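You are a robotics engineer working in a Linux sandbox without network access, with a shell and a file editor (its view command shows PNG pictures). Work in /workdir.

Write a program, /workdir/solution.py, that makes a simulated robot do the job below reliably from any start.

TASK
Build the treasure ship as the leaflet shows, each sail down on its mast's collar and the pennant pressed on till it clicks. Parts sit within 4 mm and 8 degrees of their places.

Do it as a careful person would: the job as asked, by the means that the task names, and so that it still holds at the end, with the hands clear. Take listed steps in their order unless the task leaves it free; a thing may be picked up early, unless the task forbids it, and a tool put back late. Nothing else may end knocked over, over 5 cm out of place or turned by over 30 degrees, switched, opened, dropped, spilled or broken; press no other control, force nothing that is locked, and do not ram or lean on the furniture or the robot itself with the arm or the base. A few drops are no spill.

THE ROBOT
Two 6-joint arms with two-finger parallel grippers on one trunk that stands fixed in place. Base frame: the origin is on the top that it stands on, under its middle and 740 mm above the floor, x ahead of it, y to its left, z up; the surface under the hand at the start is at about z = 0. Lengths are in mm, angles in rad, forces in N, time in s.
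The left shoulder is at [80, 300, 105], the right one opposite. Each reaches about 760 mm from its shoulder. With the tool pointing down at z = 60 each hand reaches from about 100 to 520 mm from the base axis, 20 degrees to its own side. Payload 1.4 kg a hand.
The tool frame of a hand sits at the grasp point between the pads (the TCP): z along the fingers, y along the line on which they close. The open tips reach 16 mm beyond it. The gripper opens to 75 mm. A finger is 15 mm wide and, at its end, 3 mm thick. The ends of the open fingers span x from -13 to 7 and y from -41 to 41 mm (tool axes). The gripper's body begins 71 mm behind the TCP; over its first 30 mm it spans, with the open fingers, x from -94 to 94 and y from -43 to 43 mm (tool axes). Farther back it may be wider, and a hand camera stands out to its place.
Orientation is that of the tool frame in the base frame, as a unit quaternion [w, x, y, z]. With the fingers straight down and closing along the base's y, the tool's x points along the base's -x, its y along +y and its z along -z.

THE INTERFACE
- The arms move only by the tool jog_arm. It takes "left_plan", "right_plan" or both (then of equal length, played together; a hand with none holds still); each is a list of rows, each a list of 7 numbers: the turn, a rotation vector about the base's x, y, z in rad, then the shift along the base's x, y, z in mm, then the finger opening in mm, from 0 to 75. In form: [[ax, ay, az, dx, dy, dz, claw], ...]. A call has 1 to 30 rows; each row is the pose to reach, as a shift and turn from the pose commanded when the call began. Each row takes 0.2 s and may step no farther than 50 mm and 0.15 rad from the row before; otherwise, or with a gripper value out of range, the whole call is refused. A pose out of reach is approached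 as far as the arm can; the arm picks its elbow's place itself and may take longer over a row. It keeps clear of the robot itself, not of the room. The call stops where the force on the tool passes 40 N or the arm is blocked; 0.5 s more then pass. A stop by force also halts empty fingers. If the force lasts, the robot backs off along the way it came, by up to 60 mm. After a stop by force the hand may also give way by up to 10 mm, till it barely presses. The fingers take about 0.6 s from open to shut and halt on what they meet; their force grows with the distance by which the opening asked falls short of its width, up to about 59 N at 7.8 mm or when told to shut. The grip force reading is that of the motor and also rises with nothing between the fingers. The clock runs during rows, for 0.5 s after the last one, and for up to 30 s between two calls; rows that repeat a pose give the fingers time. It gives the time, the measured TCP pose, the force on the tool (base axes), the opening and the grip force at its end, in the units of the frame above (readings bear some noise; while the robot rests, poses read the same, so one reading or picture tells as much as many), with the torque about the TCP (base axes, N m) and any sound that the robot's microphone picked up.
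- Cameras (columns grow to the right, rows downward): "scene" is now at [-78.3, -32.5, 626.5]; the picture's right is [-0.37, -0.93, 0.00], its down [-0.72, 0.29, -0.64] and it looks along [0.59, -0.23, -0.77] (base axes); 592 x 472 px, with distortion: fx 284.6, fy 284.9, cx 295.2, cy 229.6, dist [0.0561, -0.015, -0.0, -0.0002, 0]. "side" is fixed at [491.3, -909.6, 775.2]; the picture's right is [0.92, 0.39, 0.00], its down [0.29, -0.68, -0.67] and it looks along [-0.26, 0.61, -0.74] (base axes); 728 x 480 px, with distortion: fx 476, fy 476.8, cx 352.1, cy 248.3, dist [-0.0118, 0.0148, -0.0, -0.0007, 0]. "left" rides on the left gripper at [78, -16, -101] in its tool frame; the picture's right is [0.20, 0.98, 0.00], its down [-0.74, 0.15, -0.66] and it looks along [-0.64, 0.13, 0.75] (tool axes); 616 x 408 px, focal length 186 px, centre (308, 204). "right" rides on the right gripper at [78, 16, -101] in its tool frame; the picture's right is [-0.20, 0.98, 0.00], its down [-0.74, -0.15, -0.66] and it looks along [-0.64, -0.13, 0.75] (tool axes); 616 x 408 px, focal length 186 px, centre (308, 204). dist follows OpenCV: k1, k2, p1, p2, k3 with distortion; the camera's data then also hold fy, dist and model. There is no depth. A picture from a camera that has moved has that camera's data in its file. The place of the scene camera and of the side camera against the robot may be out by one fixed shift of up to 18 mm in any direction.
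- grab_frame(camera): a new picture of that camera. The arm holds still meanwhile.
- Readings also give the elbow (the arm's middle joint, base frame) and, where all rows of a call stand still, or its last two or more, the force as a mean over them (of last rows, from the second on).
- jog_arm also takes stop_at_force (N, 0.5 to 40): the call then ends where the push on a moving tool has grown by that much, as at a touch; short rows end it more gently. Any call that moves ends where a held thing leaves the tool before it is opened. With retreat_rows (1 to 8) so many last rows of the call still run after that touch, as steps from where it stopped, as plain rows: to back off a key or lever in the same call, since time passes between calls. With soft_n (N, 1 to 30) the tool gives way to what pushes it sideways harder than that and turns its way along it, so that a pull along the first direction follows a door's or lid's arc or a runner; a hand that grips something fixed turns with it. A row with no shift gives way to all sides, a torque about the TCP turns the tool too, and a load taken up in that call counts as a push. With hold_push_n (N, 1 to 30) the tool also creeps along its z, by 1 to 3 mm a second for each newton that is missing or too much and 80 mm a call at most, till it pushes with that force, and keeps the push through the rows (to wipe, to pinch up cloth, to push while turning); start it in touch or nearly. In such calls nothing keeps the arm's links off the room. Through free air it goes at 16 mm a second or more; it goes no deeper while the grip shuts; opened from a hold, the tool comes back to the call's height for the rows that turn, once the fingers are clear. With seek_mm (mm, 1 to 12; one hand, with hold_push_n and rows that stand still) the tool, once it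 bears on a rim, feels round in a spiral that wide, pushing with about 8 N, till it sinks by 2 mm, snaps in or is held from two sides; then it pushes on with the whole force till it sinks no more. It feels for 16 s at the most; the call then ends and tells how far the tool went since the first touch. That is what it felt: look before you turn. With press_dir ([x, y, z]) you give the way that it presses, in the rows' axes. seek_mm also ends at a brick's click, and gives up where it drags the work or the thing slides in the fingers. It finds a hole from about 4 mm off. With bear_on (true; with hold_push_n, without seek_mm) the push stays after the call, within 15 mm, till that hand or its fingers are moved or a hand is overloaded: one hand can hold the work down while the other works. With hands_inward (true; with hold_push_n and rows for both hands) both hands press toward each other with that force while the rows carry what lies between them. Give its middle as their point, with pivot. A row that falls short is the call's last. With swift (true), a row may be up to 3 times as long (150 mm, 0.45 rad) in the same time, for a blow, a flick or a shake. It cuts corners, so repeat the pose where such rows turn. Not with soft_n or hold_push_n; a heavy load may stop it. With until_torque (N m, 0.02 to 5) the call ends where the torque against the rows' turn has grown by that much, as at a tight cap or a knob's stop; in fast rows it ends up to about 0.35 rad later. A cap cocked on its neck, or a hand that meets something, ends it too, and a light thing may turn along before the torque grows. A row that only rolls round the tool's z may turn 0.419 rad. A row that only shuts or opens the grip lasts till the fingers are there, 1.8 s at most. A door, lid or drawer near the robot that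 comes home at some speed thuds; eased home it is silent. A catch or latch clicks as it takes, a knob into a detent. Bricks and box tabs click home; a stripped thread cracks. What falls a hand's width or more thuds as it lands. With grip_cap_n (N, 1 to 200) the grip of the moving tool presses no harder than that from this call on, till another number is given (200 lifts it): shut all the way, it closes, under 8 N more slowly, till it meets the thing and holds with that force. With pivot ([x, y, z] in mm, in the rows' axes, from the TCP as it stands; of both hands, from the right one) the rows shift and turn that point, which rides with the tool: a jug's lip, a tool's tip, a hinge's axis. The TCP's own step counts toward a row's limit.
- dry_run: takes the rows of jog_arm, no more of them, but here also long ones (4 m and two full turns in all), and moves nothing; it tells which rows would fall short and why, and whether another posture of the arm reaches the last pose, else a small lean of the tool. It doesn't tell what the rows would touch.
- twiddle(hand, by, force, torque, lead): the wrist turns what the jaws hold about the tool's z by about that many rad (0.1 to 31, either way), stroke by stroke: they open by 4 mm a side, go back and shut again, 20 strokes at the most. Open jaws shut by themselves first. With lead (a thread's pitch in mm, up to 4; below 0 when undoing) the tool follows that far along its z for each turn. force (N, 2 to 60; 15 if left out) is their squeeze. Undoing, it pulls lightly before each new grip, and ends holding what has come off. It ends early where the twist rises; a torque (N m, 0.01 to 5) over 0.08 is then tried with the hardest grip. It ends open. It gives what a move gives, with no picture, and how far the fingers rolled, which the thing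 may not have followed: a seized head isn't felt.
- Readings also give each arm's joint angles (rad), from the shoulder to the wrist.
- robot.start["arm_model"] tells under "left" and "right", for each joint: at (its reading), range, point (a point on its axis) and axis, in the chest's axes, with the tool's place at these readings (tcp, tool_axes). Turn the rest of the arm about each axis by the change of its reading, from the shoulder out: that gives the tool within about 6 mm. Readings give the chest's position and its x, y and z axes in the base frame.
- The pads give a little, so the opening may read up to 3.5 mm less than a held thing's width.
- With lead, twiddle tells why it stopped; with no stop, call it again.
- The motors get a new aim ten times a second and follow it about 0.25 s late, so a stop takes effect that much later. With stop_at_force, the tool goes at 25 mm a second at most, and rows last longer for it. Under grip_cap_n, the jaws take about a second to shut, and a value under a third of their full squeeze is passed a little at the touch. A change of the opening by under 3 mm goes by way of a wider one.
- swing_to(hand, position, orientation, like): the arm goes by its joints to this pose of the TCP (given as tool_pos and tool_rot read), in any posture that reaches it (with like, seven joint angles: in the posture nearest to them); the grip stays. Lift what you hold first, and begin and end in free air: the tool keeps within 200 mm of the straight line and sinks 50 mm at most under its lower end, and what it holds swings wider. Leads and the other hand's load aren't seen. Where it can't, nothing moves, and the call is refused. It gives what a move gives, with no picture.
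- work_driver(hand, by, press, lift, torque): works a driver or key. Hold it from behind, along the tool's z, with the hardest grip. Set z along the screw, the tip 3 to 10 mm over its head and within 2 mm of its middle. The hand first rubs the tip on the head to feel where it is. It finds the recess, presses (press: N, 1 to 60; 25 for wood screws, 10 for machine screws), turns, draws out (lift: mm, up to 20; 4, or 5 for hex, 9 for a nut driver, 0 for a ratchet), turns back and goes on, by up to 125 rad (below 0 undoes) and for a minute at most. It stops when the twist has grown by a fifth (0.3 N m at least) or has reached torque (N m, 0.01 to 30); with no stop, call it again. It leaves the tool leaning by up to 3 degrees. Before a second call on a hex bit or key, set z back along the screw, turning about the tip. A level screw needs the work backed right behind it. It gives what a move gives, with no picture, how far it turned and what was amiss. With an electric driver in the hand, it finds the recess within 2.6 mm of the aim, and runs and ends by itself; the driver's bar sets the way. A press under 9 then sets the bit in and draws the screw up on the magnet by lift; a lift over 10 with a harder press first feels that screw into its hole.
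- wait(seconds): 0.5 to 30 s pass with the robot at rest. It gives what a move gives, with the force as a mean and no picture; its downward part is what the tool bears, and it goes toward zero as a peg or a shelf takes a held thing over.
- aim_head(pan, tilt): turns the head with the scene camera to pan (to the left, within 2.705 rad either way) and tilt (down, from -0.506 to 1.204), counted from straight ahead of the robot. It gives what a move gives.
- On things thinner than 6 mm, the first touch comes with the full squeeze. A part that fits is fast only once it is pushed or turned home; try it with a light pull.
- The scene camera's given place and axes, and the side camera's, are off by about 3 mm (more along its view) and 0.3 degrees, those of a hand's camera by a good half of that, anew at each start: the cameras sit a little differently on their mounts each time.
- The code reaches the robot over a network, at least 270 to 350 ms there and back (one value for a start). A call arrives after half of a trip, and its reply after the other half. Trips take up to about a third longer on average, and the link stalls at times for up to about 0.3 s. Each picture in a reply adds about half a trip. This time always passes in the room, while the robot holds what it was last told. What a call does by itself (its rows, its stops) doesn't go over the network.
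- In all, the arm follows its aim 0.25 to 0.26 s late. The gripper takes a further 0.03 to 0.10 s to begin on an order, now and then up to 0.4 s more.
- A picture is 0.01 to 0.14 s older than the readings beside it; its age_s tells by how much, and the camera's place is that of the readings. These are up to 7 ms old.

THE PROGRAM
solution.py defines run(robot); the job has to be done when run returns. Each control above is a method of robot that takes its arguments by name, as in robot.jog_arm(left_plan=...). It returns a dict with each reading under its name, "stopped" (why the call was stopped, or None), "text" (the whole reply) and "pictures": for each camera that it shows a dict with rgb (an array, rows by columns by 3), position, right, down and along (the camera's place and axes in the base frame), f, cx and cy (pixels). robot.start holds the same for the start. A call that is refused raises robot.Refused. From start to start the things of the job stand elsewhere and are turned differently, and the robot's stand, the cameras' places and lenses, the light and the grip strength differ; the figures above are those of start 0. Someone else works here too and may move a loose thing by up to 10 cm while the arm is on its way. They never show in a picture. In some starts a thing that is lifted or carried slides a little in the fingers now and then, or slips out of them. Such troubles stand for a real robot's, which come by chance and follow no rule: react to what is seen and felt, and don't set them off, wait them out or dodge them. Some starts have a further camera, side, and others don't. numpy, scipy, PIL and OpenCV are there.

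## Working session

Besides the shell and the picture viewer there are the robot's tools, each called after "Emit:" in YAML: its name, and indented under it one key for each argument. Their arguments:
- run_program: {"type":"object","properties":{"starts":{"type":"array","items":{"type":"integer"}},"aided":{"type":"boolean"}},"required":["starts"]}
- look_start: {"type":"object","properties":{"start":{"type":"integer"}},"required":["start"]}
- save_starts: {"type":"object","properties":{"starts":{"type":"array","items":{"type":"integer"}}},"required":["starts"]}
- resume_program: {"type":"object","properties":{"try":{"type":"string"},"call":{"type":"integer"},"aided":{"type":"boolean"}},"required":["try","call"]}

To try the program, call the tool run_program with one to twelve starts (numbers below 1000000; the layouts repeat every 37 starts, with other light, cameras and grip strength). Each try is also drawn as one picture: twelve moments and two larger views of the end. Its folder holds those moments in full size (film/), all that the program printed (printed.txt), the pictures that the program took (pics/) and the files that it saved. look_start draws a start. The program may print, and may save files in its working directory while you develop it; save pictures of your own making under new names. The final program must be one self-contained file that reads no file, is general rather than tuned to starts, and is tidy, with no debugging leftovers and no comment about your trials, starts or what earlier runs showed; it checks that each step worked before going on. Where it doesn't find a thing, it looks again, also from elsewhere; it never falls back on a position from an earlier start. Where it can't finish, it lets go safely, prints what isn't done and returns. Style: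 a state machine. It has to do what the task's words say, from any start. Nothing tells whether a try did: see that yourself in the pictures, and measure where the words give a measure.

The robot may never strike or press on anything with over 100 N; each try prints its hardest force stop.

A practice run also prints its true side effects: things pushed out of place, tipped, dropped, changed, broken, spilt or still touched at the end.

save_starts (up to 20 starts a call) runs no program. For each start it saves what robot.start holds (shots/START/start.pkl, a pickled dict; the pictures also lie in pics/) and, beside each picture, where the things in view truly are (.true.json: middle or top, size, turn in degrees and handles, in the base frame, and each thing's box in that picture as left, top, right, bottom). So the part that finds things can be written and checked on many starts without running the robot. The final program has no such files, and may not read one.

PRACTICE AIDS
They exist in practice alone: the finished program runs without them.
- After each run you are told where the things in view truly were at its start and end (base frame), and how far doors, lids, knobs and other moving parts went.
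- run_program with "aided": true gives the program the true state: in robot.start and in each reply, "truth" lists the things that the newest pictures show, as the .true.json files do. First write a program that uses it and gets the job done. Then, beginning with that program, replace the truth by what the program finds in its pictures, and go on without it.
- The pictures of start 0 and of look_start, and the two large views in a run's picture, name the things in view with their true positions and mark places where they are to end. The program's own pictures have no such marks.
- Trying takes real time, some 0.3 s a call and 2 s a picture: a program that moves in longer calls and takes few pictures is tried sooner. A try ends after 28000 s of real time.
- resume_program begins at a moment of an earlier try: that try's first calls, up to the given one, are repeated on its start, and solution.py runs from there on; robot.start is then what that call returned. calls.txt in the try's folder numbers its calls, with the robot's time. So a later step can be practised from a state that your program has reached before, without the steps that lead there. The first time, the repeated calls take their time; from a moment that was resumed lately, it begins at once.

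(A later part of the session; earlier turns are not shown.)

```bash
cd /workdir && cat src/80_plans.py; cat lg; cat dev/hooks.py | head -80
```

```text
# --------------------------------------------------------------------------
# Plans: which hand takes a part how, and where it is laid down to be taken anew.
# --------------------------------------------------------------------------

# One carry of a part, from one pose to another with one grasp; the last one ends in its seat.
Move = namedtuple("Move", "arm thing grasp width source target last")
# A place for a part. By hand and grasp: the part's best pose there, the cost of holding it so, and whether the robot has agreed.
Station = namedtuple("Station", "poses costs agreed")


def reluctance(tools, shunned):
    """The cost of turning the tool in about the same way as when it didn't work."""
    return sum(2.5 * ((tools[..., :3, :3] * tool[:3, :3]).sum((-1, -2)) > 2.85) for tool in shunned)


def lie_apart(thing, pose, other):
    return norm(apply(pose, thing.shape.corners) - apply(other, thing.shape.corners)).max() > 16


def free_spots(rig, thing):
    """Level places with room around them: one for each hand, and two that both reach."""
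    places = table_places(rig.table, 20)
    places[:, 2] = floor_heights(rig, places)
    reach = 2 * min(thing.shape.radius, 40) + 24
    patches = places[:, None] + level(np.vstack([circle(reach, corners=12), circle(reach / 2, corners=6)]), 4)
    even = (floor_heights(rig, patches.reshape(-1, 3)).reshape(len(places), -1) == places[:, 2:]).all(1)
    bare = shape_gaps(np.insert(patches, 3, 0, axis=-1), rig.obstacles(thing)).min(1) > 3
    places = places[even & bare & (places[:, 2] < DECK)]
    above = np.insert(places + 60 * Z, 3, 15, axis=1)
    crowd = np.vstack([FIXED_BALLS] + [carried(other.pose, other.kind.balls) for other in rig.things if other is not thing])
    room = np.minimum(ball_gaps(above, crowd[crowd[:, 2] > 18]), 100)
    left, right = (norm(places - arm_base(side)) for side in SIDES)
    spots = []
    for strain in (np.abs(left - 320), np.abs(right - 320)) + (np.maximum(np.abs(left - 300), np.abs(right - 300)),) * 2:
        taken = sum(norm(places - spot) < 60 for spot in spots)
        spots += list(places[np.argsort((strain / 80) ** 2 + 200 / np.maximum(room, 1) + 9 * taken)[:1]])
    return spots


def layovers(rig, thing, lying):
    """Poses in which a part can be left for a while, each with a cost for the risk that it falls over or is no better off."""
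    kind, obstacles = thing.kind, rig.obstacles(thing)
    rests = kind.rests[1:] if lying else kind.rests[:kind not in (RUDDER, LARGE_SAIL) + MASTS]
    berths = [(spot, rest, 1.0 * (kind in SAILS)) for spot in free_spots(rig, thing) for rest in rests]
    berths += [(place[:3, 3], np.eye(4), 0.0) for _, _, place in rig.stands(kind) if not lying and kind is not RUDDER]
    balls = kind.balls[norm(kind.balls[:, :3] * (1, 1, 0.5)) > 14]
    return [(pose, risk + 4 * sum(not lie_apart(thing, pose, earlier) for earlier in thing.taken_from)) for spot, rest, risk in berths
            for pose in shift(spot) @ turn(2, np.arange(0, 360 / (kind.folds if lean(rest) < 0.1 else 1), 30) * DEG) @ rest
            if shape_gaps(carried(shift(0, 0, 9) @ pose, balls), obstacles).min() > 1]


class Planner:
    """Finds the cheapest chain of moves that brings one part to its seat, or, if more is to be built first, to a place to wait."""

    PER_MOVE, GOOD_ENOUGH, AWKWARD = 3.0, 14.0, 7.5
    TWISTS, OFF_CENTRE = np.array([10, -10, 18, -18]) * DEG, 18.0

    def __init__(self, rig, thing, step, seat, shunned, built_first=()):
        self.rig, self.thing, self.grasps, self.shunned = rig, thing, grasps_of(thing.kind), shunned
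        self.arms, self.built_first, self.layovers = list(rig.arms.values()), list(built_first), []
        self.starts = [self.start(thing.pose, 0.0, LIFT if thing.parent is World else step.clear + HOVER)]
        swings = swings_of(rig, thing, seat)
        seats = (seat @ turn(2, swings)[:, None] @ thing.kind.symmetries).reshape(-1, 4, 4)
        self.end = self.station(seats, step.clear + HOVER, PLAY_TO_LEAVE, apply(seat, step.entries[0] * Z), 0.8 * np.abs(swings))

    def station(self, poses, rise, play, watched, surcharge, later=True, aside=0.0):
        grasps = self.grasps._replace(poses=self.grasps.poses @ shift(0, aside, 0))
        obstacles = self.rig.obstacles(self.thing) + self.built_first * later
        costs, picks = zip(*(grasp_costs(arm, grasps, poses, obstacles, rise, play + abs(aside), watched, surcharge) for arm in self.arms))
        return Station(poses[np.array(picks)] @ grasps.poses @ inverse(self.grasps.poses), np.array(costs), set())

    def layover(self, pose, risk):
        return self.station(pose @ self.thing.kind.symmetries, LIFT, PLAY_TO_TAKE, apply(pose, self.thing.shape.middle), risk)

    def start(self, pose, risk, rise=LIFT, aside=0.0):
        poses = pose @ self.thing.kind.symmetries
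        tools = poses @ self.grasps.poses[:, None]
        surcharge = risk + reluctance(tools, self.shunned)
        if aside:
            leverage = (tools @ shift(0, 0, 16))[..., 2, 3] - apply(pose, self.thing.shape.corners)[:, 2].min()
            surcharge += np.where((leverage < 15) & (self.grasps.widths[:, None] < 25), 0.3 * leverage, np.inf)
        return self.station(poses, rise, PLAY_TO_TAKE, self.thing.middle, surcharge, False, aside)

    def awkward_starts(self):
        """A part that is hard to get at may be taken askew or off centre: the fingers turn or draw it as they shut."""
        thing = self.thing
        askew = shift(thing.middle) @ turn(2, self.TWISTS) @ shift(-thing.middle) @ thing.pose
        return [self.start(pose, 3 + 5 * abs(twist) + abs(aside) / 9, aside=aside)
                for pose, twist in [(thing.pose, 0), *zip(askew, self.TWISTS)]
                for aside in (0, self.OFF_CENTRE, -self.OFF_CENTRE) if twist or aside]

    def cheapest(self):
        """The cost of the cheapest chain over the stations known so far, and both ends of each move, with its hand and grasp."""
        stations, first = [self.end] + self.layovers + self.starts, 1 + len(self.layovers)
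        costs = np.array([station.costs.ravel() for station in stations])
        between = np.array([(costs[:, usable] + row[usable]).min(1, initial=np.inf) for row, usable in zip(costs, np.isfinite(costs))])
        between[first:] = np.inf
        if self.built_first:
            between[0, first:] = np.inf
        totals, onward = dijkstra(between + self.PER_MOVE, indices=0, return_predecessors=True)
        here, ends = first + totals[first:].argmin(), []
        while onward[here] >= 0:
            index = np.unravel_index((costs[here] + costs[onward[here]]).argmin(), self.end.costs.shape)
            here, ends = onward[here], ends + [(stations[here], index), (stations[onward[here]], index)]
        return totals[first:].min(), ends

    def is_agreed(self, station, index):
        """Whether the robot would let a hand hold the part so; if not, that is struck out, and its like lose favour."""
        if index not in station.agreed and self.rig.balks(self.arms[index[0]], station.poses[index] @ self.grasps.poses[index[1]]):
            station.costs[index[0]] += 0.2
            station.costs[index] = np.inf
            return False
        station.agreed.add(index)
        return True

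    def best(self):
        """The first move of the best chain, or None. More stations are worked out only where they may pay."""
        detours = [(False, self.GOOD_ENOUGH), (True, 3 * self.GOOD_ENOUGH)]
        while True:
            cost, ends = self.cheapest()
            to_take = min(station.costs.min() for station in self.starts)
            if len(self.starts) == 1 and to_take > self.AWKWARD and self.thing.parent is World:
                self.starts += self.awkward_starts()
            elif detours and cost > detours[0][1] and np.isfinite(to_take):
                self.layovers += [self.layover(*layover) for layover in layovers(self.rig, self.thing, detours.pop(0)[0])]
            elif not ends:
                return None
            elif all(self.is_agreed(*end) for end in ends):
                (source, (hand, grasp)), (target, _) = ends[:2]
                note("chain", cost, len(ends) // 2)  # dev
                return Move(self.arms[hand], self.thing, self.grasps.poses[grasp], self.grasps.widths[grasp],
                            source.poses[hand, grasp], target.poses[hand, grasp], target is self.end)


def plan_move(rig, things, step, seat, shunned):
    """The next move toward a step, with whichever of these parts is handiest."""
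    planners = sorted((Planner(rig, thing, step, seat, shunned) for thing in things), key=lambda planner: planner.cheapest()[0])
    move = next(filter(None, (planner.best() for planner in planners)), None)
    if move is None:
        raise Lost(f"no way to bring the {step.name} to its place", things[0], 3)
    return move


def seat_of(step, hull):
    bearers = [other for other in STEPS if other.name == step.bearer]
    return (seat_of(bearers[0], hull) if bearers else hull.pose) @ shift(step.seat)


def plan_early_move(rig, thing, step, hull, shunned):
    """A move that brings a part out of a place where the ship would be in the way by the time of its step; else None."""
    earlier = STEPS[:STEPS.index(step)]
    built = [(other.kind.shape, seat_of(other, hull)) for other in earlier]
    obstacles = built + rig.obstacles(thing, *(part for part in rig.things if any(part.kind is other.kind for other in earlier)))
    poses = thing.pose @ thing.kind.symmetries
    costs = [grasp_costs(arm, grasps_of(thing.kind), poses, obstacles, LIFT, PLAY_TO_TAKE, thing.middle)[0] for arm in rig.arms.values()]
    return Planner(rig, thing, step, seat_of(step, hull), shunned, built).best() if np.isfinite(costs).sum() <= 2 else None


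def place_to_leave(rig, arm, source, shunned):
    """Where an arm can lay down what it holds, as it holds it: at a free spot, or else where it came from."""
    thing = arm.held
    choices, grasps = [(16.0, source)], Grasps(inverse(thing.local)[None], np.array([arm.width]), np.zeros(1))
    for pose, risk in layovers(rig, thing, lying=False) + layovers(rig, thing, lying=True):
        poses = pose @ thing.kind.symmetries
        costs, picks = grasp_costs(arm, grasps, shift(0, 0, 3) @ poses, rig.obstacles(thing), LIFT, PLAY_TO_LEAVE, pose[:3, 3])
        choices.append((costs[0] + risk + 16 * (lean(pose) > lean(source) + 0.3), poses[picks[0]]))
    return min(choices, key=lambda choice: choice[0] + sum(20 * (norm((choice[1] - pose)[:2, 3]) < 30) for pose in shunned))[1]


# A push round a mast: the arm, the tool's axes, the point of the sail that the fingertips keep to, and how far it goes.
Stroke = namedtuple("Stroke", "cost arm axes point angle")
RUN_UP, STROKE_STEP = 20 * DEG, 5 * DEG


def stroke_tools(pose, axes, point, angles):
    return shift(apply(pose @ turn(2, angles), point)) @ axes @ shift(0, 0, -11)


def strokes(rig, thing, pose, angle):
    """The ways in which shut fingers can swing a sail or the pennant by this angle or some of it, each with its cost."""
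    way, run_up = np.sign(angle), round(RUN_UP / STROKE_STEP)
    angles = way * STROKE_STEP * np.arange(-run_up, abs(angle) / STROKE_STEP + 2)[:, None]
    swung = inverse(pose @ turn(2, np.where(angles * way > 0, angles, 0)))
    azimuth, pitch, roll = np.mgrid[0:360:30, 10:80:20, -90:91:30].reshape(3, -1) * DEG
    axes = tool_pose(np.zeros(3), azimuth, pitch) @ turn(2, roll)
    for (rank, vane), aside, arm in itertools.product(enumerate(thing.kind.vanes), (5.0, 8.0), rig.arms.values()):
        point = vane + way * aside * Y
        space = Space(arm, hand_balls(arm.side, 0), rig.obstacles(thing))
        usable = axes[arm.solve(stroke_tools(pose, axes, point, angles[:run_up + 2]))[1].min(0) > 0.12]
        for chosen in usable:
            tools = stroke_tools(pose, chosen, point, angles) @ shift(np.outer((0, -0.5, -1), STAND_OFF * Z))
            balls = carried(swung @ tools, space.hand)
            own = thing.shape.distance(balls[..., :3].reshape(-1, 3)).reshape(balls.shape[:-1]) - balls[..., 3]
            if own[0].min() < 5:
                continue
            joints, room = arm.solve(tools)
            gaps = np.where((room > 0.12) & (own.min(-1) > -2.5), space.gap(joints), -1).min(1)
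            count = np.cumprod(gaps > 4).sum()
            if count > run_up + 1:
                covered = min(abs(angle), abs(angles[count - 1, 0]))
                cost = 3 * (abs(angle) - covered) + (count < len(angles)) + 15 / gaps[:count].min() + 0.2 / room[:count].min()
                yield Stroke(cost + 0.6 * rank, arm, chosen, point, way * covered)


def plan_stroke(rig, thing, shunned):
    choices = strokes(rig, thing, thing.pose, -heading(thing.local))
    return min(choices, key=lambda stroke: stroke.cost + reluctance(stroke.axes, shunned), default=None)


def swings_of(rig, thing, seat):
    """By how much a part may be turned as it goes in, since it can be swung round afterwards."""
    swings = [0.0]
    for step in (20 * DEG, -20 * DEG) if thing.kind in SAILS else ():
        for swing in step * np.arange(1, 7):
            if all(stroke.angle != -step for stroke in strokes(rig, thing, seat @ turn(2, swing), -step)):
                break
            swings.append(swing)
    return np.array(swings)
#!/bin/bash
# lg RUN_START from to [pattern]
d=runs/${1%_*}_start${1#*_}
awk -F/ -v a=$2 -v b=$3 '$1>=a && $1<=b' /workdir/$d/log.txt | grep -v "stops so far" | grep -E "${4:-.}" | sed 's/rigging tray/rig/; s/cargo tray/cargo/; s/  */ /g' | cut -c1-${W:-190}
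# dev hooks, exec'd after src
import time as _time, pickle as _pickle
np.set_printoptions(precision=1,suppress=True,linewidth=200)
DEV_CAP=850
DEV=dict(share={},t=0,n=0,truth=[],pic=0,t0=_time.time())
def note(*a):
    with open('log.txt','a') as f: print('%d/%.0f'%(DEV['n'],DEV['t']),*[round(float(x),2) if isinstance(x,(float,np.floating)) else x for x in a],file=f)
def dd(a,b): return difference(a,b)*[1,1,1,1/DEG,1/DEG,1/DEG]
class Spy:
    def __init__(s,r): s._r=r;s.start=r.start;s.Refused=r.Refused
    def __getattr__(s,n):
        def f(**k):
            DEV['dry']=DEV.get('dry',0)+(n=='dry_run');assert DEV['n']-0.8*DEV['dry']<DEV_CAP,'cap'
            r=getattr(s._r,n)(**k);DEV['n']+=1;DEV['t']=r.get('time_s',DEV['t'])
            if 'left_tool_pos' in r: DEV['last']=r
            if n=='grab_frame': DEV['truth']=r.get('truth',[]);DEV['picture']=r['pictures'][k['camera']]
            for t in r['text'].split('\n'):
                if t and t!='taken' and not t.startswith(('left_','right_','time_s','chest','head pan','stops so far')) and t!='done' and 'allow a turn' not in t: note('TEXT',t[:200])
            return r
        return f
_TN={'hull':('ship hull',0,0,29),'short mast':('short mast',0,0,73),'tall mast':('tall mast',0,0,100),'small sail':('small sail',-16.5,1.2,37),'large sail':('large sail',-27.1,.95,50),'cabin':('ship cabin',0,0,14),'roof':('cabin roof',0,0,13),'chest':('treasure chest',0,0,14.5),'barrel':('barrel',0,0,15),'rudder':('rudder',-13.5,0,28),'pennant':('masthead pennant',-13.2,0,13),'rigging tray':('ship rigging tray',0,0,13),'cargo tray':('ship cargo tray',0,0,12),'leaflet':('treasure ship leaflet',0,0,133)}
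def truth_of(th):
    nm,*c=_TN[th.kind.name];c=apply(th.pose,c);L=[t for t in DEV['truth'] if t['name']==nm]
    if not L: return ''
    t=min(L,key=lambda t:norm(t['centre']-c));per=360/th.kind.folds
    return 'e%.1f,%.1f,%.1f y%.0f t%.0f/%.0f z%.0f'%(*(c-t['centre']),(heading(th.pose)/DEG-t['yaw']+per/2)%per-per/2 if per>20 else 0,lean(th.pose)/DEG,t['tilt'],t['foot_top_z'][0])
def dev_look(rig,arm,view,found):
    things,found=list(found),list(found.values())
    note('look',arm.side[0] if arm else 's',*['| %s %.2f%s %s'%(t.kind.name,q,{1.:'*',6.:'**'}.get(DEV['share'].pop(t,0),''),truth_of(t) if 'tray' not in t.kind.name else '') for t,q in zip(things,found) if q==q or t.kind.pinches])
    if arm: view.pose=arm.camera.pose
    import os;os.makedirs('looks',exist_ok=True)
    _pickle.dump(dict(pic={**DEV['picture'],'rgb':cv2.imencode('.png',DEV['picture']['rgb'])[1]},truth=DEV['truth'],pose=view.pose,tool=arm and arm.tool.pose,width=arm and arm.width,all=[(t.kind.name,t.pose) for t in rig.things],things=[(t.kind.name,t.pose,q) for t,q in zip(things,found)]),open('looks/%d.pkl'%DEV['n'],'wb'))
def dev_suspect(tag,s,score):
    th=Thing(s.kind);th.local=s.pose
    if s.odds>0 and score!=0:
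        with open('suspects.txt','a') as f: print(DEV['n'],tag,s.kind.name,'|%.2f %.2f|'%(s.odds,score or 0),th.middle.round(),truth_of(th),file=f)
def dev_move(m):
    t=[m.source@m.grasp,m.target@m.grasp]
    note('===== move',m.thing.kind.name,m.arm.side,'w',m.width,'at',m.grasp[:3,3],m.grasp[:3,2],'pitch',[round(180-lean(a)/DEG) for a in t],'from',m.source[:3,3].round(),'LAST' if m.last else 'to',m.target[:3,3].round(),round(heading(m.target)/DEG))
def _consts():
    ks=[k for k in list(globals().values()) if isinstance(k,Kind)]
    return {**{'k'+k.name:k for k in ks},**{'s'+k.name:k.shape for k in ks},**{'p'+s.name:s for s in STEPS},**{'g'+n:v for n,v in list(globals().items()) if isinstance(v,type) and v.__module__==Kind.__module__}}
def dev_save(job,state):
    import os;os.makedirs('states',exist_ok=True);ids={id(v):k for k,v in _consts().items()}
    class P(_pickle.Pickler):
        def persistent_id(s,o): return 'robot' if isinstance(o,Spy) else ids.get(id(o))
    with open('states/%d.pkl'%DEV['n'],'wb') as f: P(f).dump((job,state.__name__))
def dev_load(path,robot=None):
    c={**_consts(),'robot':robot}
    class U(_pickle.Unpickler):
        def persistent_load(s,k): return c[k]
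        def find_class(s,m,n):
            if n=='Move':
                class M(Move):
                    def __new__(k,*a): return Move(*a[-7:])
                return M
            return super().find_class(m,n)
    return U(open(path,'rb')).load()
Setback.__reduce__=lambda s:(Setback.__new__,(type(s),),s.__dict__)
def dev_resume(robot,path):
    import os
    job,state=dev_load(path,Spy(robot));DEV['n']=int(os.path.basename(path)[:-4]);job.survey=getattr(job,state);job.run()
def dev_end(job):
    for n,t in job.fitted.items(): note('END',n,dd(t.local,shift([s for s in STEPS if s.name==n][0].seat)))
    print(DEV['n'],round(_time.time()-DEV['t0']),round(_time.process_time()),__import__("resource").getrusage(0).ru_maxrss//1000)

_run=run
def run(robot):
    try: _run(robot)
    except AssertionError as e: print('cut off:',e)
```

```bash
cd /workdir && grep -n -E "===== move|SETBACK|chain" runs/027_start78/log.txt | tail -30 | cut -c1-200; grep -n "TEXT" runs/027_start78/log.txt | grep -v "would" | tail -12 | cut -c1-260
```

```text
408:389/1001 chain 8.8 1
409:389/1001 ===== move small sail right w 18.45 at [ 4.3  1.2 51.9] [-0.5  0.  -0.9] pitch [30, 31] from [ 517. -436.   -0.] LAST [322. -84.  82.] -102
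449:425/1081 chain 12.57 2
450:425/1081 ===== move large sail right w 3.0 at [-55.1  10.   71. ] [ 0.  0. -1.] pitch [0, 0] from [ 330. -275.    8.] to [ 250. -245.    8.] -60
478:451/1135 chain 6.87 1
479:451/1135 ===== move large sail left w 3.0 at [-56.3  10.   67.9] [ 0.7  0.  -0.7] pitch [45, 46] from [ 252. -245.    8.] LAST [339. -10. 100.] -82
534:507/1273 chain 27.0 1
535:507/1273 ===== move pennant left w 42 at [-13.   -4.4  16.9] [ 0.   0.7 -0.7] pitch [45, 45] from [ 124. -252.    0.] LAST [339.  -8. 206.] -102
541:513/1286 SETBACK the left arm stopped: out of reach
546:517/1308 chain 29.34 2
547:517/1308 ===== move pennant right w 16 at [ 3.7  0.  24.4] [-0.5  0.  -0.9] pitch [30, 30] from [ 147. -246.    0.] to [ 227. -568.    0.] 60
553:523/1321 SETBACK the right arm stopped: out of reach
557:525/1338 chain 25.47 1
558:525/1338 ===== move pennant left w 42 at [-13.   -8.1  23. ] [ 0.   0.7 -0.7] pitch [45, 45] from [ 124. -252.   -0.] LAST [339.  -8. 206.] -102
566:534/1359 SETBACK the left arm stopped: out of reach
572:539/1383 chain 32.84 1
573:539/1383 ===== move pennant left w 42 at [-13.  -12.9  22.8] [ 0.   0.7 -0.7] pitch [45, 45] from [ 124. -252.    0.] LAST [339.  -8. 206.] -102
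581:549/1407 SETBACK the left arm stopped: out of reach
589:558/1438 chain 34.46 2
590:558/1438 ===== move pennant left w 16 at [ 9.1 -9.1 20.8] [-0.5  0.5 -0.7] pitch [45, 45] from [ 128. -250.    0.] to [ 73. 621.   0.] 0
596:566/1459 SETBACK the left arm stopped: out of reach
600:567/1459 chain 30.62 1
601:567/1459 ===== move pennant left w 42 at [-13.   -8.1  23. ] [ 0.   0.7 -0.7] pitch [45, 45] from [ 124. -252.    0.] LAST [339.  -8. 206.] -102
609:575/1484 SETBACK the left arm stopped: out of reach
615:580/1504 chain 33.24 1
616:580/1504 ===== move pennant left w 42 at [-13.   -8.1  23. ] [ 0.   0.7 -0.7] pitch [46, 45] from [ 124. -252.    0.] LAST [339.  -8. 206.] -102
624:589/1526 SETBACK the left arm stopped: out of reach
632:597/1553 chain 35.87 2
633:597/1553 ===== move pennant left w 16 at [ 9.1 -9.1 20.8] [-0.5  0.5 -0.7] pitch [46, 45] from [ 127. -250.    0.] to [ 73. 621.   0.] 0
639:605/1573 SETBACK the left arm stopped: out of reach
66:70/272 TEXT every row is in reach
108:109/392 TEXT every row is in reach
139:136/444 TEXT every row is in reach
167:161/493 TEXT every row is in reach
355:335/886 TEXT every row is in reach
545:517/1308 TEXT every row is in reach
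599:567/1459 TEXT every row is in reach
```

```bash
cd /workdir && cat src/42_space.py src/60_grasps.py
```

```text
# --------------------------------------------------------------------------
# Free space and paths through it.
# --------------------------------------------------------------------------

HEAD_BALLS = np.array([(8, 0, 0, 56)] + [(10 - 0.22 * z, 0, z, 30) for z in range(50, 560, 45)] + [(-110, 0, 610, 70)])
FOOT_BALLS = np.array([(0, 0, 15, 40), (0, 0, 55, 44), (6, 12, 105, 50)])
PARKED_BALLS = np.array([(-0.15 * (z - 200), 0, z, 48) for z in range(160, 420, 50)])
SHOULDER_BALL = np.array([SHOULDER + (48,)], float)
FIXED_BALLS = np.vstack([HEAD_BALLS] + [carried(shift(arm_base(side)), FOOT_BALLS * (1, s, 1, 1)) for side, s in SIDES.items()])
JOINT_WEIGHTS = np.array([400.0, 400, 350, 240, 170, 110])
NO_BALLS = np.zeros((0, 4))


def block(length, width, height, pose):
    """A plain obstacle."""
    return Shape([prism(rectangle(length, width), 0, height, "any")], pitch=1000), pose


def ball_gaps(balls, others):
    """For each ball, its gap to the nearest of the others."""
    a, b = balls[..., :3], others[..., :3]
    squared = (a * a).sum(-1)[..., None] + (b * b).sum(-1)[..., None, :] - 2 * a @ np.swapaxes(b, -1, -2)
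    return (np.sqrt(np.maximum(squared, 0)) - others[..., None, :, 3]).min(-1) - balls[..., 3]


def shape_gaps(balls, obstacles):
    """For each ball, its gap to the table and to obstacles, each a shape and its pose; 45 mm at most."""
    centres, radii = balls[..., :3].reshape(-1, 3), balls[..., 3].ravel()
    gaps = np.minimum(centres[:, 2] - radii, 45.0)
    for shape, pose in obstacles:
        corners, near = apply(pose, shape.corners), np.arange(len(gaps))
        for axis in (2, 1, 0):
            place, reach = centres[near, axis], radii[near] + gaps[near]
            near = near[(place - reach < corners[:, axis].max()) & (place + reach > corners[:, axis].min())]
        if len(near):
            gaps[near] = np.minimum(gaps[near], shape.distance(apply(inverse(pose), centres[near])) - radii[near])
    return gaps.reshape(balls.shape[:-1])


class Space:
    """What one arm, with its gripper and what that holds, has to keep clear of. Unless told, the other arm is taken as parked."""

    def __init__(self, arm, hand, obstacles, other_arm=None):
        self.arm, self.side, self.hand, self.obstacles = arm, arm.side, hand, obstacles
        if other_arm is None:
            other_arm = carried(shift(arm_base(arm.side) * (1, -1, 1)), PARKED_BALLS)
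        self.others = np.vstack([FIXED_BALLS, other_arm])
        own_foot = norm(self.others[:, :2] - arm_base(arm.side)[:2]) < 25
        self.beyond_foot = self.others[~own_foot]

    def gaps_to_robot(self, joints):
        """The gap of each ball of the hand, then of the links, to the rest of the robot; and these balls."""
        frames = link_frames(self.side, joints)
        hand, links = carried(frames[-1], self.hand), link_balls(frames) + (0, 0, 0, 5)
        upper_arm = np.concatenate([carried(frames[0], SHOULDER_BALL), carried(frames[1], LINK_BALLS[1])], -2)
        of_hand = np.minimum(ball_gaps(hand, self.others) - 5, ball_gaps(hand, upper_arm))
        return np.concatenate([of_hand, ball_gaps(links, self.beyond_foot)], -1), np.concatenate([hand, links], -2)

    def gaps(self, joints):
        gaps, balls = self.gaps_to_robot(joints)
        return np.minimum(gaps, shape_gaps(balls, self.obstacles))

    def gap(self, joints):
        return self.gaps(joints).min(-1)

    def path(self, start, goal, margin, chance):
        """Joint waypoints from start to goal, or None. The margin tapers toward tight ends."""
        ends = np.array([start, goal])
        end_gaps, end_places = self.gap(ends), forward(self.side, ends)[:, :3, 3]

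        def free(a, b):
            line = np.linspace(a, b, int(norm((b - a) * JOINT_WEIGHTS) / 16) + 2)
            for joints in (line[::5], line):
                away = norm(forward(self.side, joints)[:, None, :3, 3] - end_places)
                if (self.gap(joints) < np.minimum(margin, (end_gaps - 3 + 0.15 * away).min(1))).any():
                    return False
            return True

        if free(start, goal):
            return [start, goal]
        trees = ([[start]], [[goal]])
        for attempt in range(250):
            via = self.stopover(start, goal, chance, min(1.0, (attempt + 3) / 40))
            if via is None:
                continue
            joined = []
            for tree in trees:
                for branch in sorted(tree, key=lambda b: norm((b[-1] - via) * JOINT_WEIGHTS))[:2]:
                    if free(branch[-1], via):
                        tree.append(branch + [via])
                        joined.append(branch)
                        break
            if len(joined) == 2:
                rest, route = joined[0][1:] + [via] + joined[1][::-1], [start]
                while rest:
                    far = next((i for i in range(len(rest) - 1, 0, -1) if free(route[-1], rest[i])), 0)
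                    route, rest = route + [rest[far]], rest[far + 1:]
                return route
        return None

    def stopover(self, start, goal, chance, spread):
        """A free posture between two others and above them."""
        between = start + np.clip(chance.uniform(-0.4, 1.4), 0, 1) * (goal - start)
        raised = np.r_[between[0], -0.6, 1.6, 1.0, 0, between[5]]
        via = between + chance.uniform(0, spread) * (raised - between) + chance.normal(0, 0.25 * spread, 6)
        via = np.clip(via, JOINT_LOW + 0.1, JOINT_HIGH - 0.1)
        return via if self.arm.solve(forward(self.side, via))[1] > 0.05 and self.gap(via) > 15 else None
# --------------------------------------------------------------------------
# Grasps, and what it costs to use them at a pose.
# --------------------------------------------------------------------------

STAND_OFF, LIFT, HOVER = 50.0, 35.0, 16.0
PLAY_TO_TAKE, PLAY_TO_LEAVE = 9.0, 5.0
PAD_SPOTS = ((-3.2, 3, 0.2), (-1.5, 10, 0.6), (3.8, 13.2, 3), (-5, 13.2, 3))  # x and z on the pad, and the cost of holding there
Grasps = namedtuple("Grasps", "poses widths costs")


@functools.lru_cache(maxsize=None)
def grasps_of(kind):
    """Tool poses in the part's frame: from all round each pinch, wherever the fingers meet nothing else of it."""
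    found = []
    points = np.vstack([kind.shape.points, kind.shape.skin])
    for pinch, sign, (pad_x, pad_z, cost) in itertools.product(kind.pinches, (1, -1), PAD_SPOTS):
        closing = sign * np.asarray(pinch.axis)
        from_above = make_pose(pinch.point, np.transpose([np.cross(closing, -Z), closing, -Z]))
        poses = from_above @ turn(1, np.arange(24) * 15 * DEG) @ shift(-pad_x, 0, -pad_z)
        x, y, z = np.moveaxis(apply(inverse(poses), points), -1, 0)
        in_finger = (np.abs(y) > pinch.width / 2 + 0.5) & (z < 17) & (x < FINGER_EDGE + 2) & (x > finger_section(z)[0] - 2)
        too_deep = (z < -44) | ((z < 24 - STAND_OFF) & (np.abs(x) < 14))
        found += [(pose, pinch.width, pinch.cost + cost) for pose in poses[~(in_finger | too_deep).any(1)]]
    return Grasps(*(np.array(column) for column in zip(*found)))


def opening_for(width, play):
    return min(WIDE_OPEN, width + 2 * play)


def closing_hand(side, width, play):
    """The balls of the open hand, and of its fingers' ends on their way to a part."""
    hands = [hand_balls(side, opening) for opening in np.linspace(opening_for(width, play), width, int(play / 5) + 2)]
    return np.vstack(hands[:1] + [hand[hand[:, 2] > 0] for hand in hands[1:]])


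def clearance_costs(space, joints):
    """The cost of passing through stages of joint angles, one column to a candidate, so near to things."""
    costs = np.full(joints.shape[1], np.inf)
    slim = np.flatnonzero(space.hand[:, 3] < 5)
    for first in range(0, len(costs), 150):
        batch = first + np.flatnonzero(space.gap(joints[0, first:first + 150]) > -0.5)
        if len(batch):
            gaps = space.gaps(joints[:, batch]).min(0)
            tips, body = gaps[:, slim].min(1), np.delete(gaps, slim, axis=1).min(1)
            costs[batch] = np.where((tips > -0.5) & (body > 2.5), 4 / np.maximum(tips + 1, 0.5) + 16 / np.maximum(body, 1), np.inf)
    return costs


def grasp_costs(arm, grasps, poses, obstacles, rise, play, watched, surcharge=0.0):
    """For each grasp of a part that may have any of some poses: its least cost, and the index of that pose.

    The hand has to get there along its fingers and to rise from there; the camera should see the watched point.
    """
    side, tools = arm.side, poses @ grasps.poses[:, None]
    joints, room = arm.solve(tools)
    lowest = (tools[..., 2, :3] @ hand_balls(side, 20)[-21:, :3].T).min(-1) + tools[..., 2, 3]
    costs = 0.25 / np.maximum(room, 0.1) + 1.5 * (1 + tools[..., 2, 2]) + 0.4 * joints[..., 4] ** 2 + grasps.costs[:, None] + surcharge
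    costs[(room < 0.1) | (tools[..., 2, 2] > 0.3) | (lowest < 15)] = np.inf
    for width in np.unique(grasps.widths):
        tried = np.isfinite(costs) & (grasps.widths == width)[:, None]
        if not tried.any():
            continue
        at = tools[tried]
        stages = np.array([at, at @ shift(0, 0, -STAND_OFF / 2), at @ shift(0, 0, -STAND_OFF)]
                          + [shift(0, 0, height) @ at for height in np.linspace(0, rise, int(rise / 36) + 2)[1:]])
        joints, room = arm.solve(stages)
        smooth = (room.min(0) > 0.1) & (np.abs(joints - joints[0]).max((0, 2)) < 0.9)
        extra = np.full(len(at), np.inf)
        extra[smooth] = clearance_costs(Space(arm, closing_hand(side, width, play), obstacles), joints[:, smooth])
        cameras = stages[-1] @ camera_mount(side)
        local = apply(inverse(cameras), watched)
        sight_lines = np.insert(np.linspace(cameras[:, :3, 3], watched, 9)[1:-1], 3, 0, axis=-1)
        extra += np.clip(6 * (np.abs(local[:, 1]) / np.maximum(local[:, 2], 1) - 0.9), 0, 3)
        costs[tried] += extra + 1.5 * (shape_gaps(sight_lines, obstacles).min(0) < 2)
    return costs.min(1), costs.argmin(1)
```

```bash
cd /workdir && W=330 ./lg 027_78 500 552; ls runs/027_start78 runs/027_start78/film | head -40; grep -n "^51[0-4]" runs/027_start78/calls.txt | cut -c1-400
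```

```text
500/1250 look l | hull 0.79 e0.9,0.6,-0.0 y0 t0/0 z0 | cargo 0.91 | tall mast 0.85 e0.2,0.2,0.1 y0 t1/1 z16 | large sail 0.93 e1.1,0.7,0.3 y0 t2/2 z98
500/1250 swung 11.64 7.88
502/1252 look l | hull 0.79 e0.9,0.7,-0.0 y0 t0/0 z0 | cargo 0.91 | tall mast 0.84 e0.3,0.3,0.1 y0 t1/1 z16 | large sail 0.92 e0.5,0.1,0.2 y0 t2/2 z98
502/1252 swung 19.52 1.09
504/1257 STATE choose large sail
504/1257 STATE check large sail
505/1257 look l | hull 0.79 e0.8,0.6,-0.0 y0 t0/0 z0 | cargo 0.89 | tall mast 0.85 e0.1,0.2,0.1 y0 t1/1 z16 | large sail 0.93 e0.4,0.1,0.1 y0 t2/2 z98
505/1257 STATE choose large sail
507/1273 TEXT left hand would fall short: row 27, 28, 29 (row 27: the arm would meet the other arm; short by 5.0 mm and 0.0 rad; another posture of the arm reaches the last pose)
507/1273 chain 27.0 1
507/1273 ===== move pennant left w 42 at [-13. -4.4 16.9] [ 0. 0.7 -0.7] pitch [45, 45] from [ 124. -252. 0.] LAST [339. -8. 206.] -102
507/1273 STATE fetch pennant
509/1279 look l | rig 0.79 | pennant 0.87 e-0.5,-0.0,0.0 y0 t0/0 z0
511/1283 look l | rig 0.77 | pennant 0.87 e-0.5,-0.1,0.1 y1 t0/0 z0
511/1283 sag [ 1.5 8.8 -12.1 14.4 -4.4 0.9]
512/1285 TEXT left hand out of reach, approached as far as the arm can: row 4 (row 4: the arm would meet the robot's body; short by 4.0 mm and 0.0 rad)
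513/1286 SETBACK the left arm stopped: out of reach
513/1286 STATE recover pennant
513/1286 STATE choose pennant
514/1286 TEXT left hand would fall short: row 26, 27, 28, 29, 30 (row 26: the arm would meet the robot's body; short by 9.0 mm and 0.0 rad; another posture of the arm reaches the last pose)
517/1308 TEXT every row is in reach
517/1308 chain 29.34 2
517/1308 ===== move pennant right w 16 at [ 3.7 0. 24.4] [-0.5 0. -0.9] pitch [30, 30] from [ 147. -246. 0.] to [ 227. -568. 0.] 60
517/1308 STATE fetch pennant
519/1314 look r | hull 0.80 e0.5,0.8,-0.0 y0 t0/0 z0 | rig 0.81 | pennant 0.82 e-0.3,0.1,0.1 y0 t0/0 z0
521/1318 look r | hull 0.78 e0.5,0.8,-0.0 y0 t0/0 z0 | rig 0.81 | pennant 0.85 e-0.3,0.1,0.0 y0 t0/0 z0
521/1318 sag [ 3.5 -0.1 -3.5 7. -2.3 7.9]
522/1320 TEXT right hand out of reach, approached as far as the arm can: row 2 (row 2: the arm would meet the robot's body; short by 3.0 mm and 0.0 rad)
523/1321 SETBACK the right arm stopped: out of reach
523/1321 STATE recover pennant
523/1321 STATE choose pennant
525/1338 TEXT left hand would fall short: row 20, 26, 27, 28, 29, 30 (row 20: joint 4 at its end (1 is at the shoulder); short by 41.0 mm and 4.067 rad; another posture of the arm reaches the last pose)
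525/1338 chain 25.47 1
525/1338 ===== move pennant left w 42 at [-13. -8.1 23. ] [ 0. 0.7 -0.7] pitch [45, 45] from [ 124. -252. -0.] LAST [339. -8. 206.] -102
525/1338 STATE fetch pennant
528/1349 look l | rig 0.81 | pennant 0.83 e-0.2,0.0,0.1 y1 t0/0 z0
530/1352 look l | rig 0.78 | pennant 0.87 e-0.1,-0.1,0.2 y1 t0/0 z0
530/1352 sag [-2. -8.7 4.7 -6.2 -6.6 -5.3]
532/1356 look l | rig 0.77 | pennant 0.87 e-0.2,-0.1,0.2 y1 t0/0 z0
532/1356 sag [-1. -8.5 9.2 -7.4 -2.7 -1.7]
533/1358 TEXT left hand out of reach, approached as far as the arm can: row 3 (row 3: the arm would meet the robot's body; short by 8.0 mm and 0.0 rad)
534/1359 SETBACK the left arm stopped: out of reach
534/1359 STATE recover pennant
534/1359 STATE choose pennant
535/1359 TEXT left hand would fall short: row 26, 27, 28, 29, 30 (row 26: the arm would meet the robot's body; short by 10.0 mm and 0.0 rad; no clear posture reaches the last pose from here)
538/1383 TEXT right hand would fall short: row 25, 26, 27, 28, 29, 30 (row 25: the arm would meet the robot's body; short by 4.0 mm and 0.0 rad; no clear posture reaches the last pose from here; it does with the to
539/1383 TEXT left hand would fall short: row 20, 26, 27, 28, 29, 30 (row 20: joint 4 at its end (1 is at the shoulder); short by 40.0 mm and 4.014 rad; no clear posture reaches the last pose from here)
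539/1383 chain 32.84 1
539/1383 ===== move pennant left w 42 at [-13. -12.9 22.8] [ 0. 0.7 -0.7] pitch [45, 45] from [ 124. -252. 0.] LAST [339. -8. 206.] -102
539/1383 STATE fetch pennant
543/1396 look l | rig 0.80 | pennant 0.88 e-0.2,-0.0,0.2 y1 t0/0 z0
545/1400 look l | rig 0.81 | pennant 0.89 e-0.3,0.0,0.2 y1 t0/0 z0
545/1400 sag [ -6.6 17.4 -14. -3.2 -5.2 -14.2]
547/1404 look l | rig 0.77 | pennant 0.89 e-0.2,-0.1,0.2 y1 t0/0 z0
547/1404 sag [ -6.4 20.3 -17.6 -5.7 -2.1 -11. ]
548/1406 TEXT left hand out of reach, approached as far as the arm can: row 4 (row 4: the arm would meet the robot's body; short by 11.0 mm and 0.017 rad)
549/1407 SETBACK the left arm stopped: out of reach
549/1407 STATE recover pennant
549/1407 STATE choose pennant
551/1422 TEXT left hand would fall short: row 27, 28, 29, 30 (row 27: the arm would meet the robot's body; short by 7.0 mm and 0.0 rad; another posture of the arm reaches the last pose)
runs/027_start78:
calls.txt
film
film.png
log.txt
looks
pics
printed.txt
solution.py
states
suspects.txt

runs/027_start78/film:
00_0s.png
01_51s.png
02_95s.png
03_180s.png
04_305s.png
05_379s.png
06_533s.png
07_667s.png
08_915s.png
09_1252s.png
10_1392s.png
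11_1591s.png
510:510 1282.8 s jog_arm
511:511 1283.1 s grab_frame
512:512 1285.0 s jog_arm
513:513 1286.2 s jog_arm
514:514 1298.1 s dry_run
```

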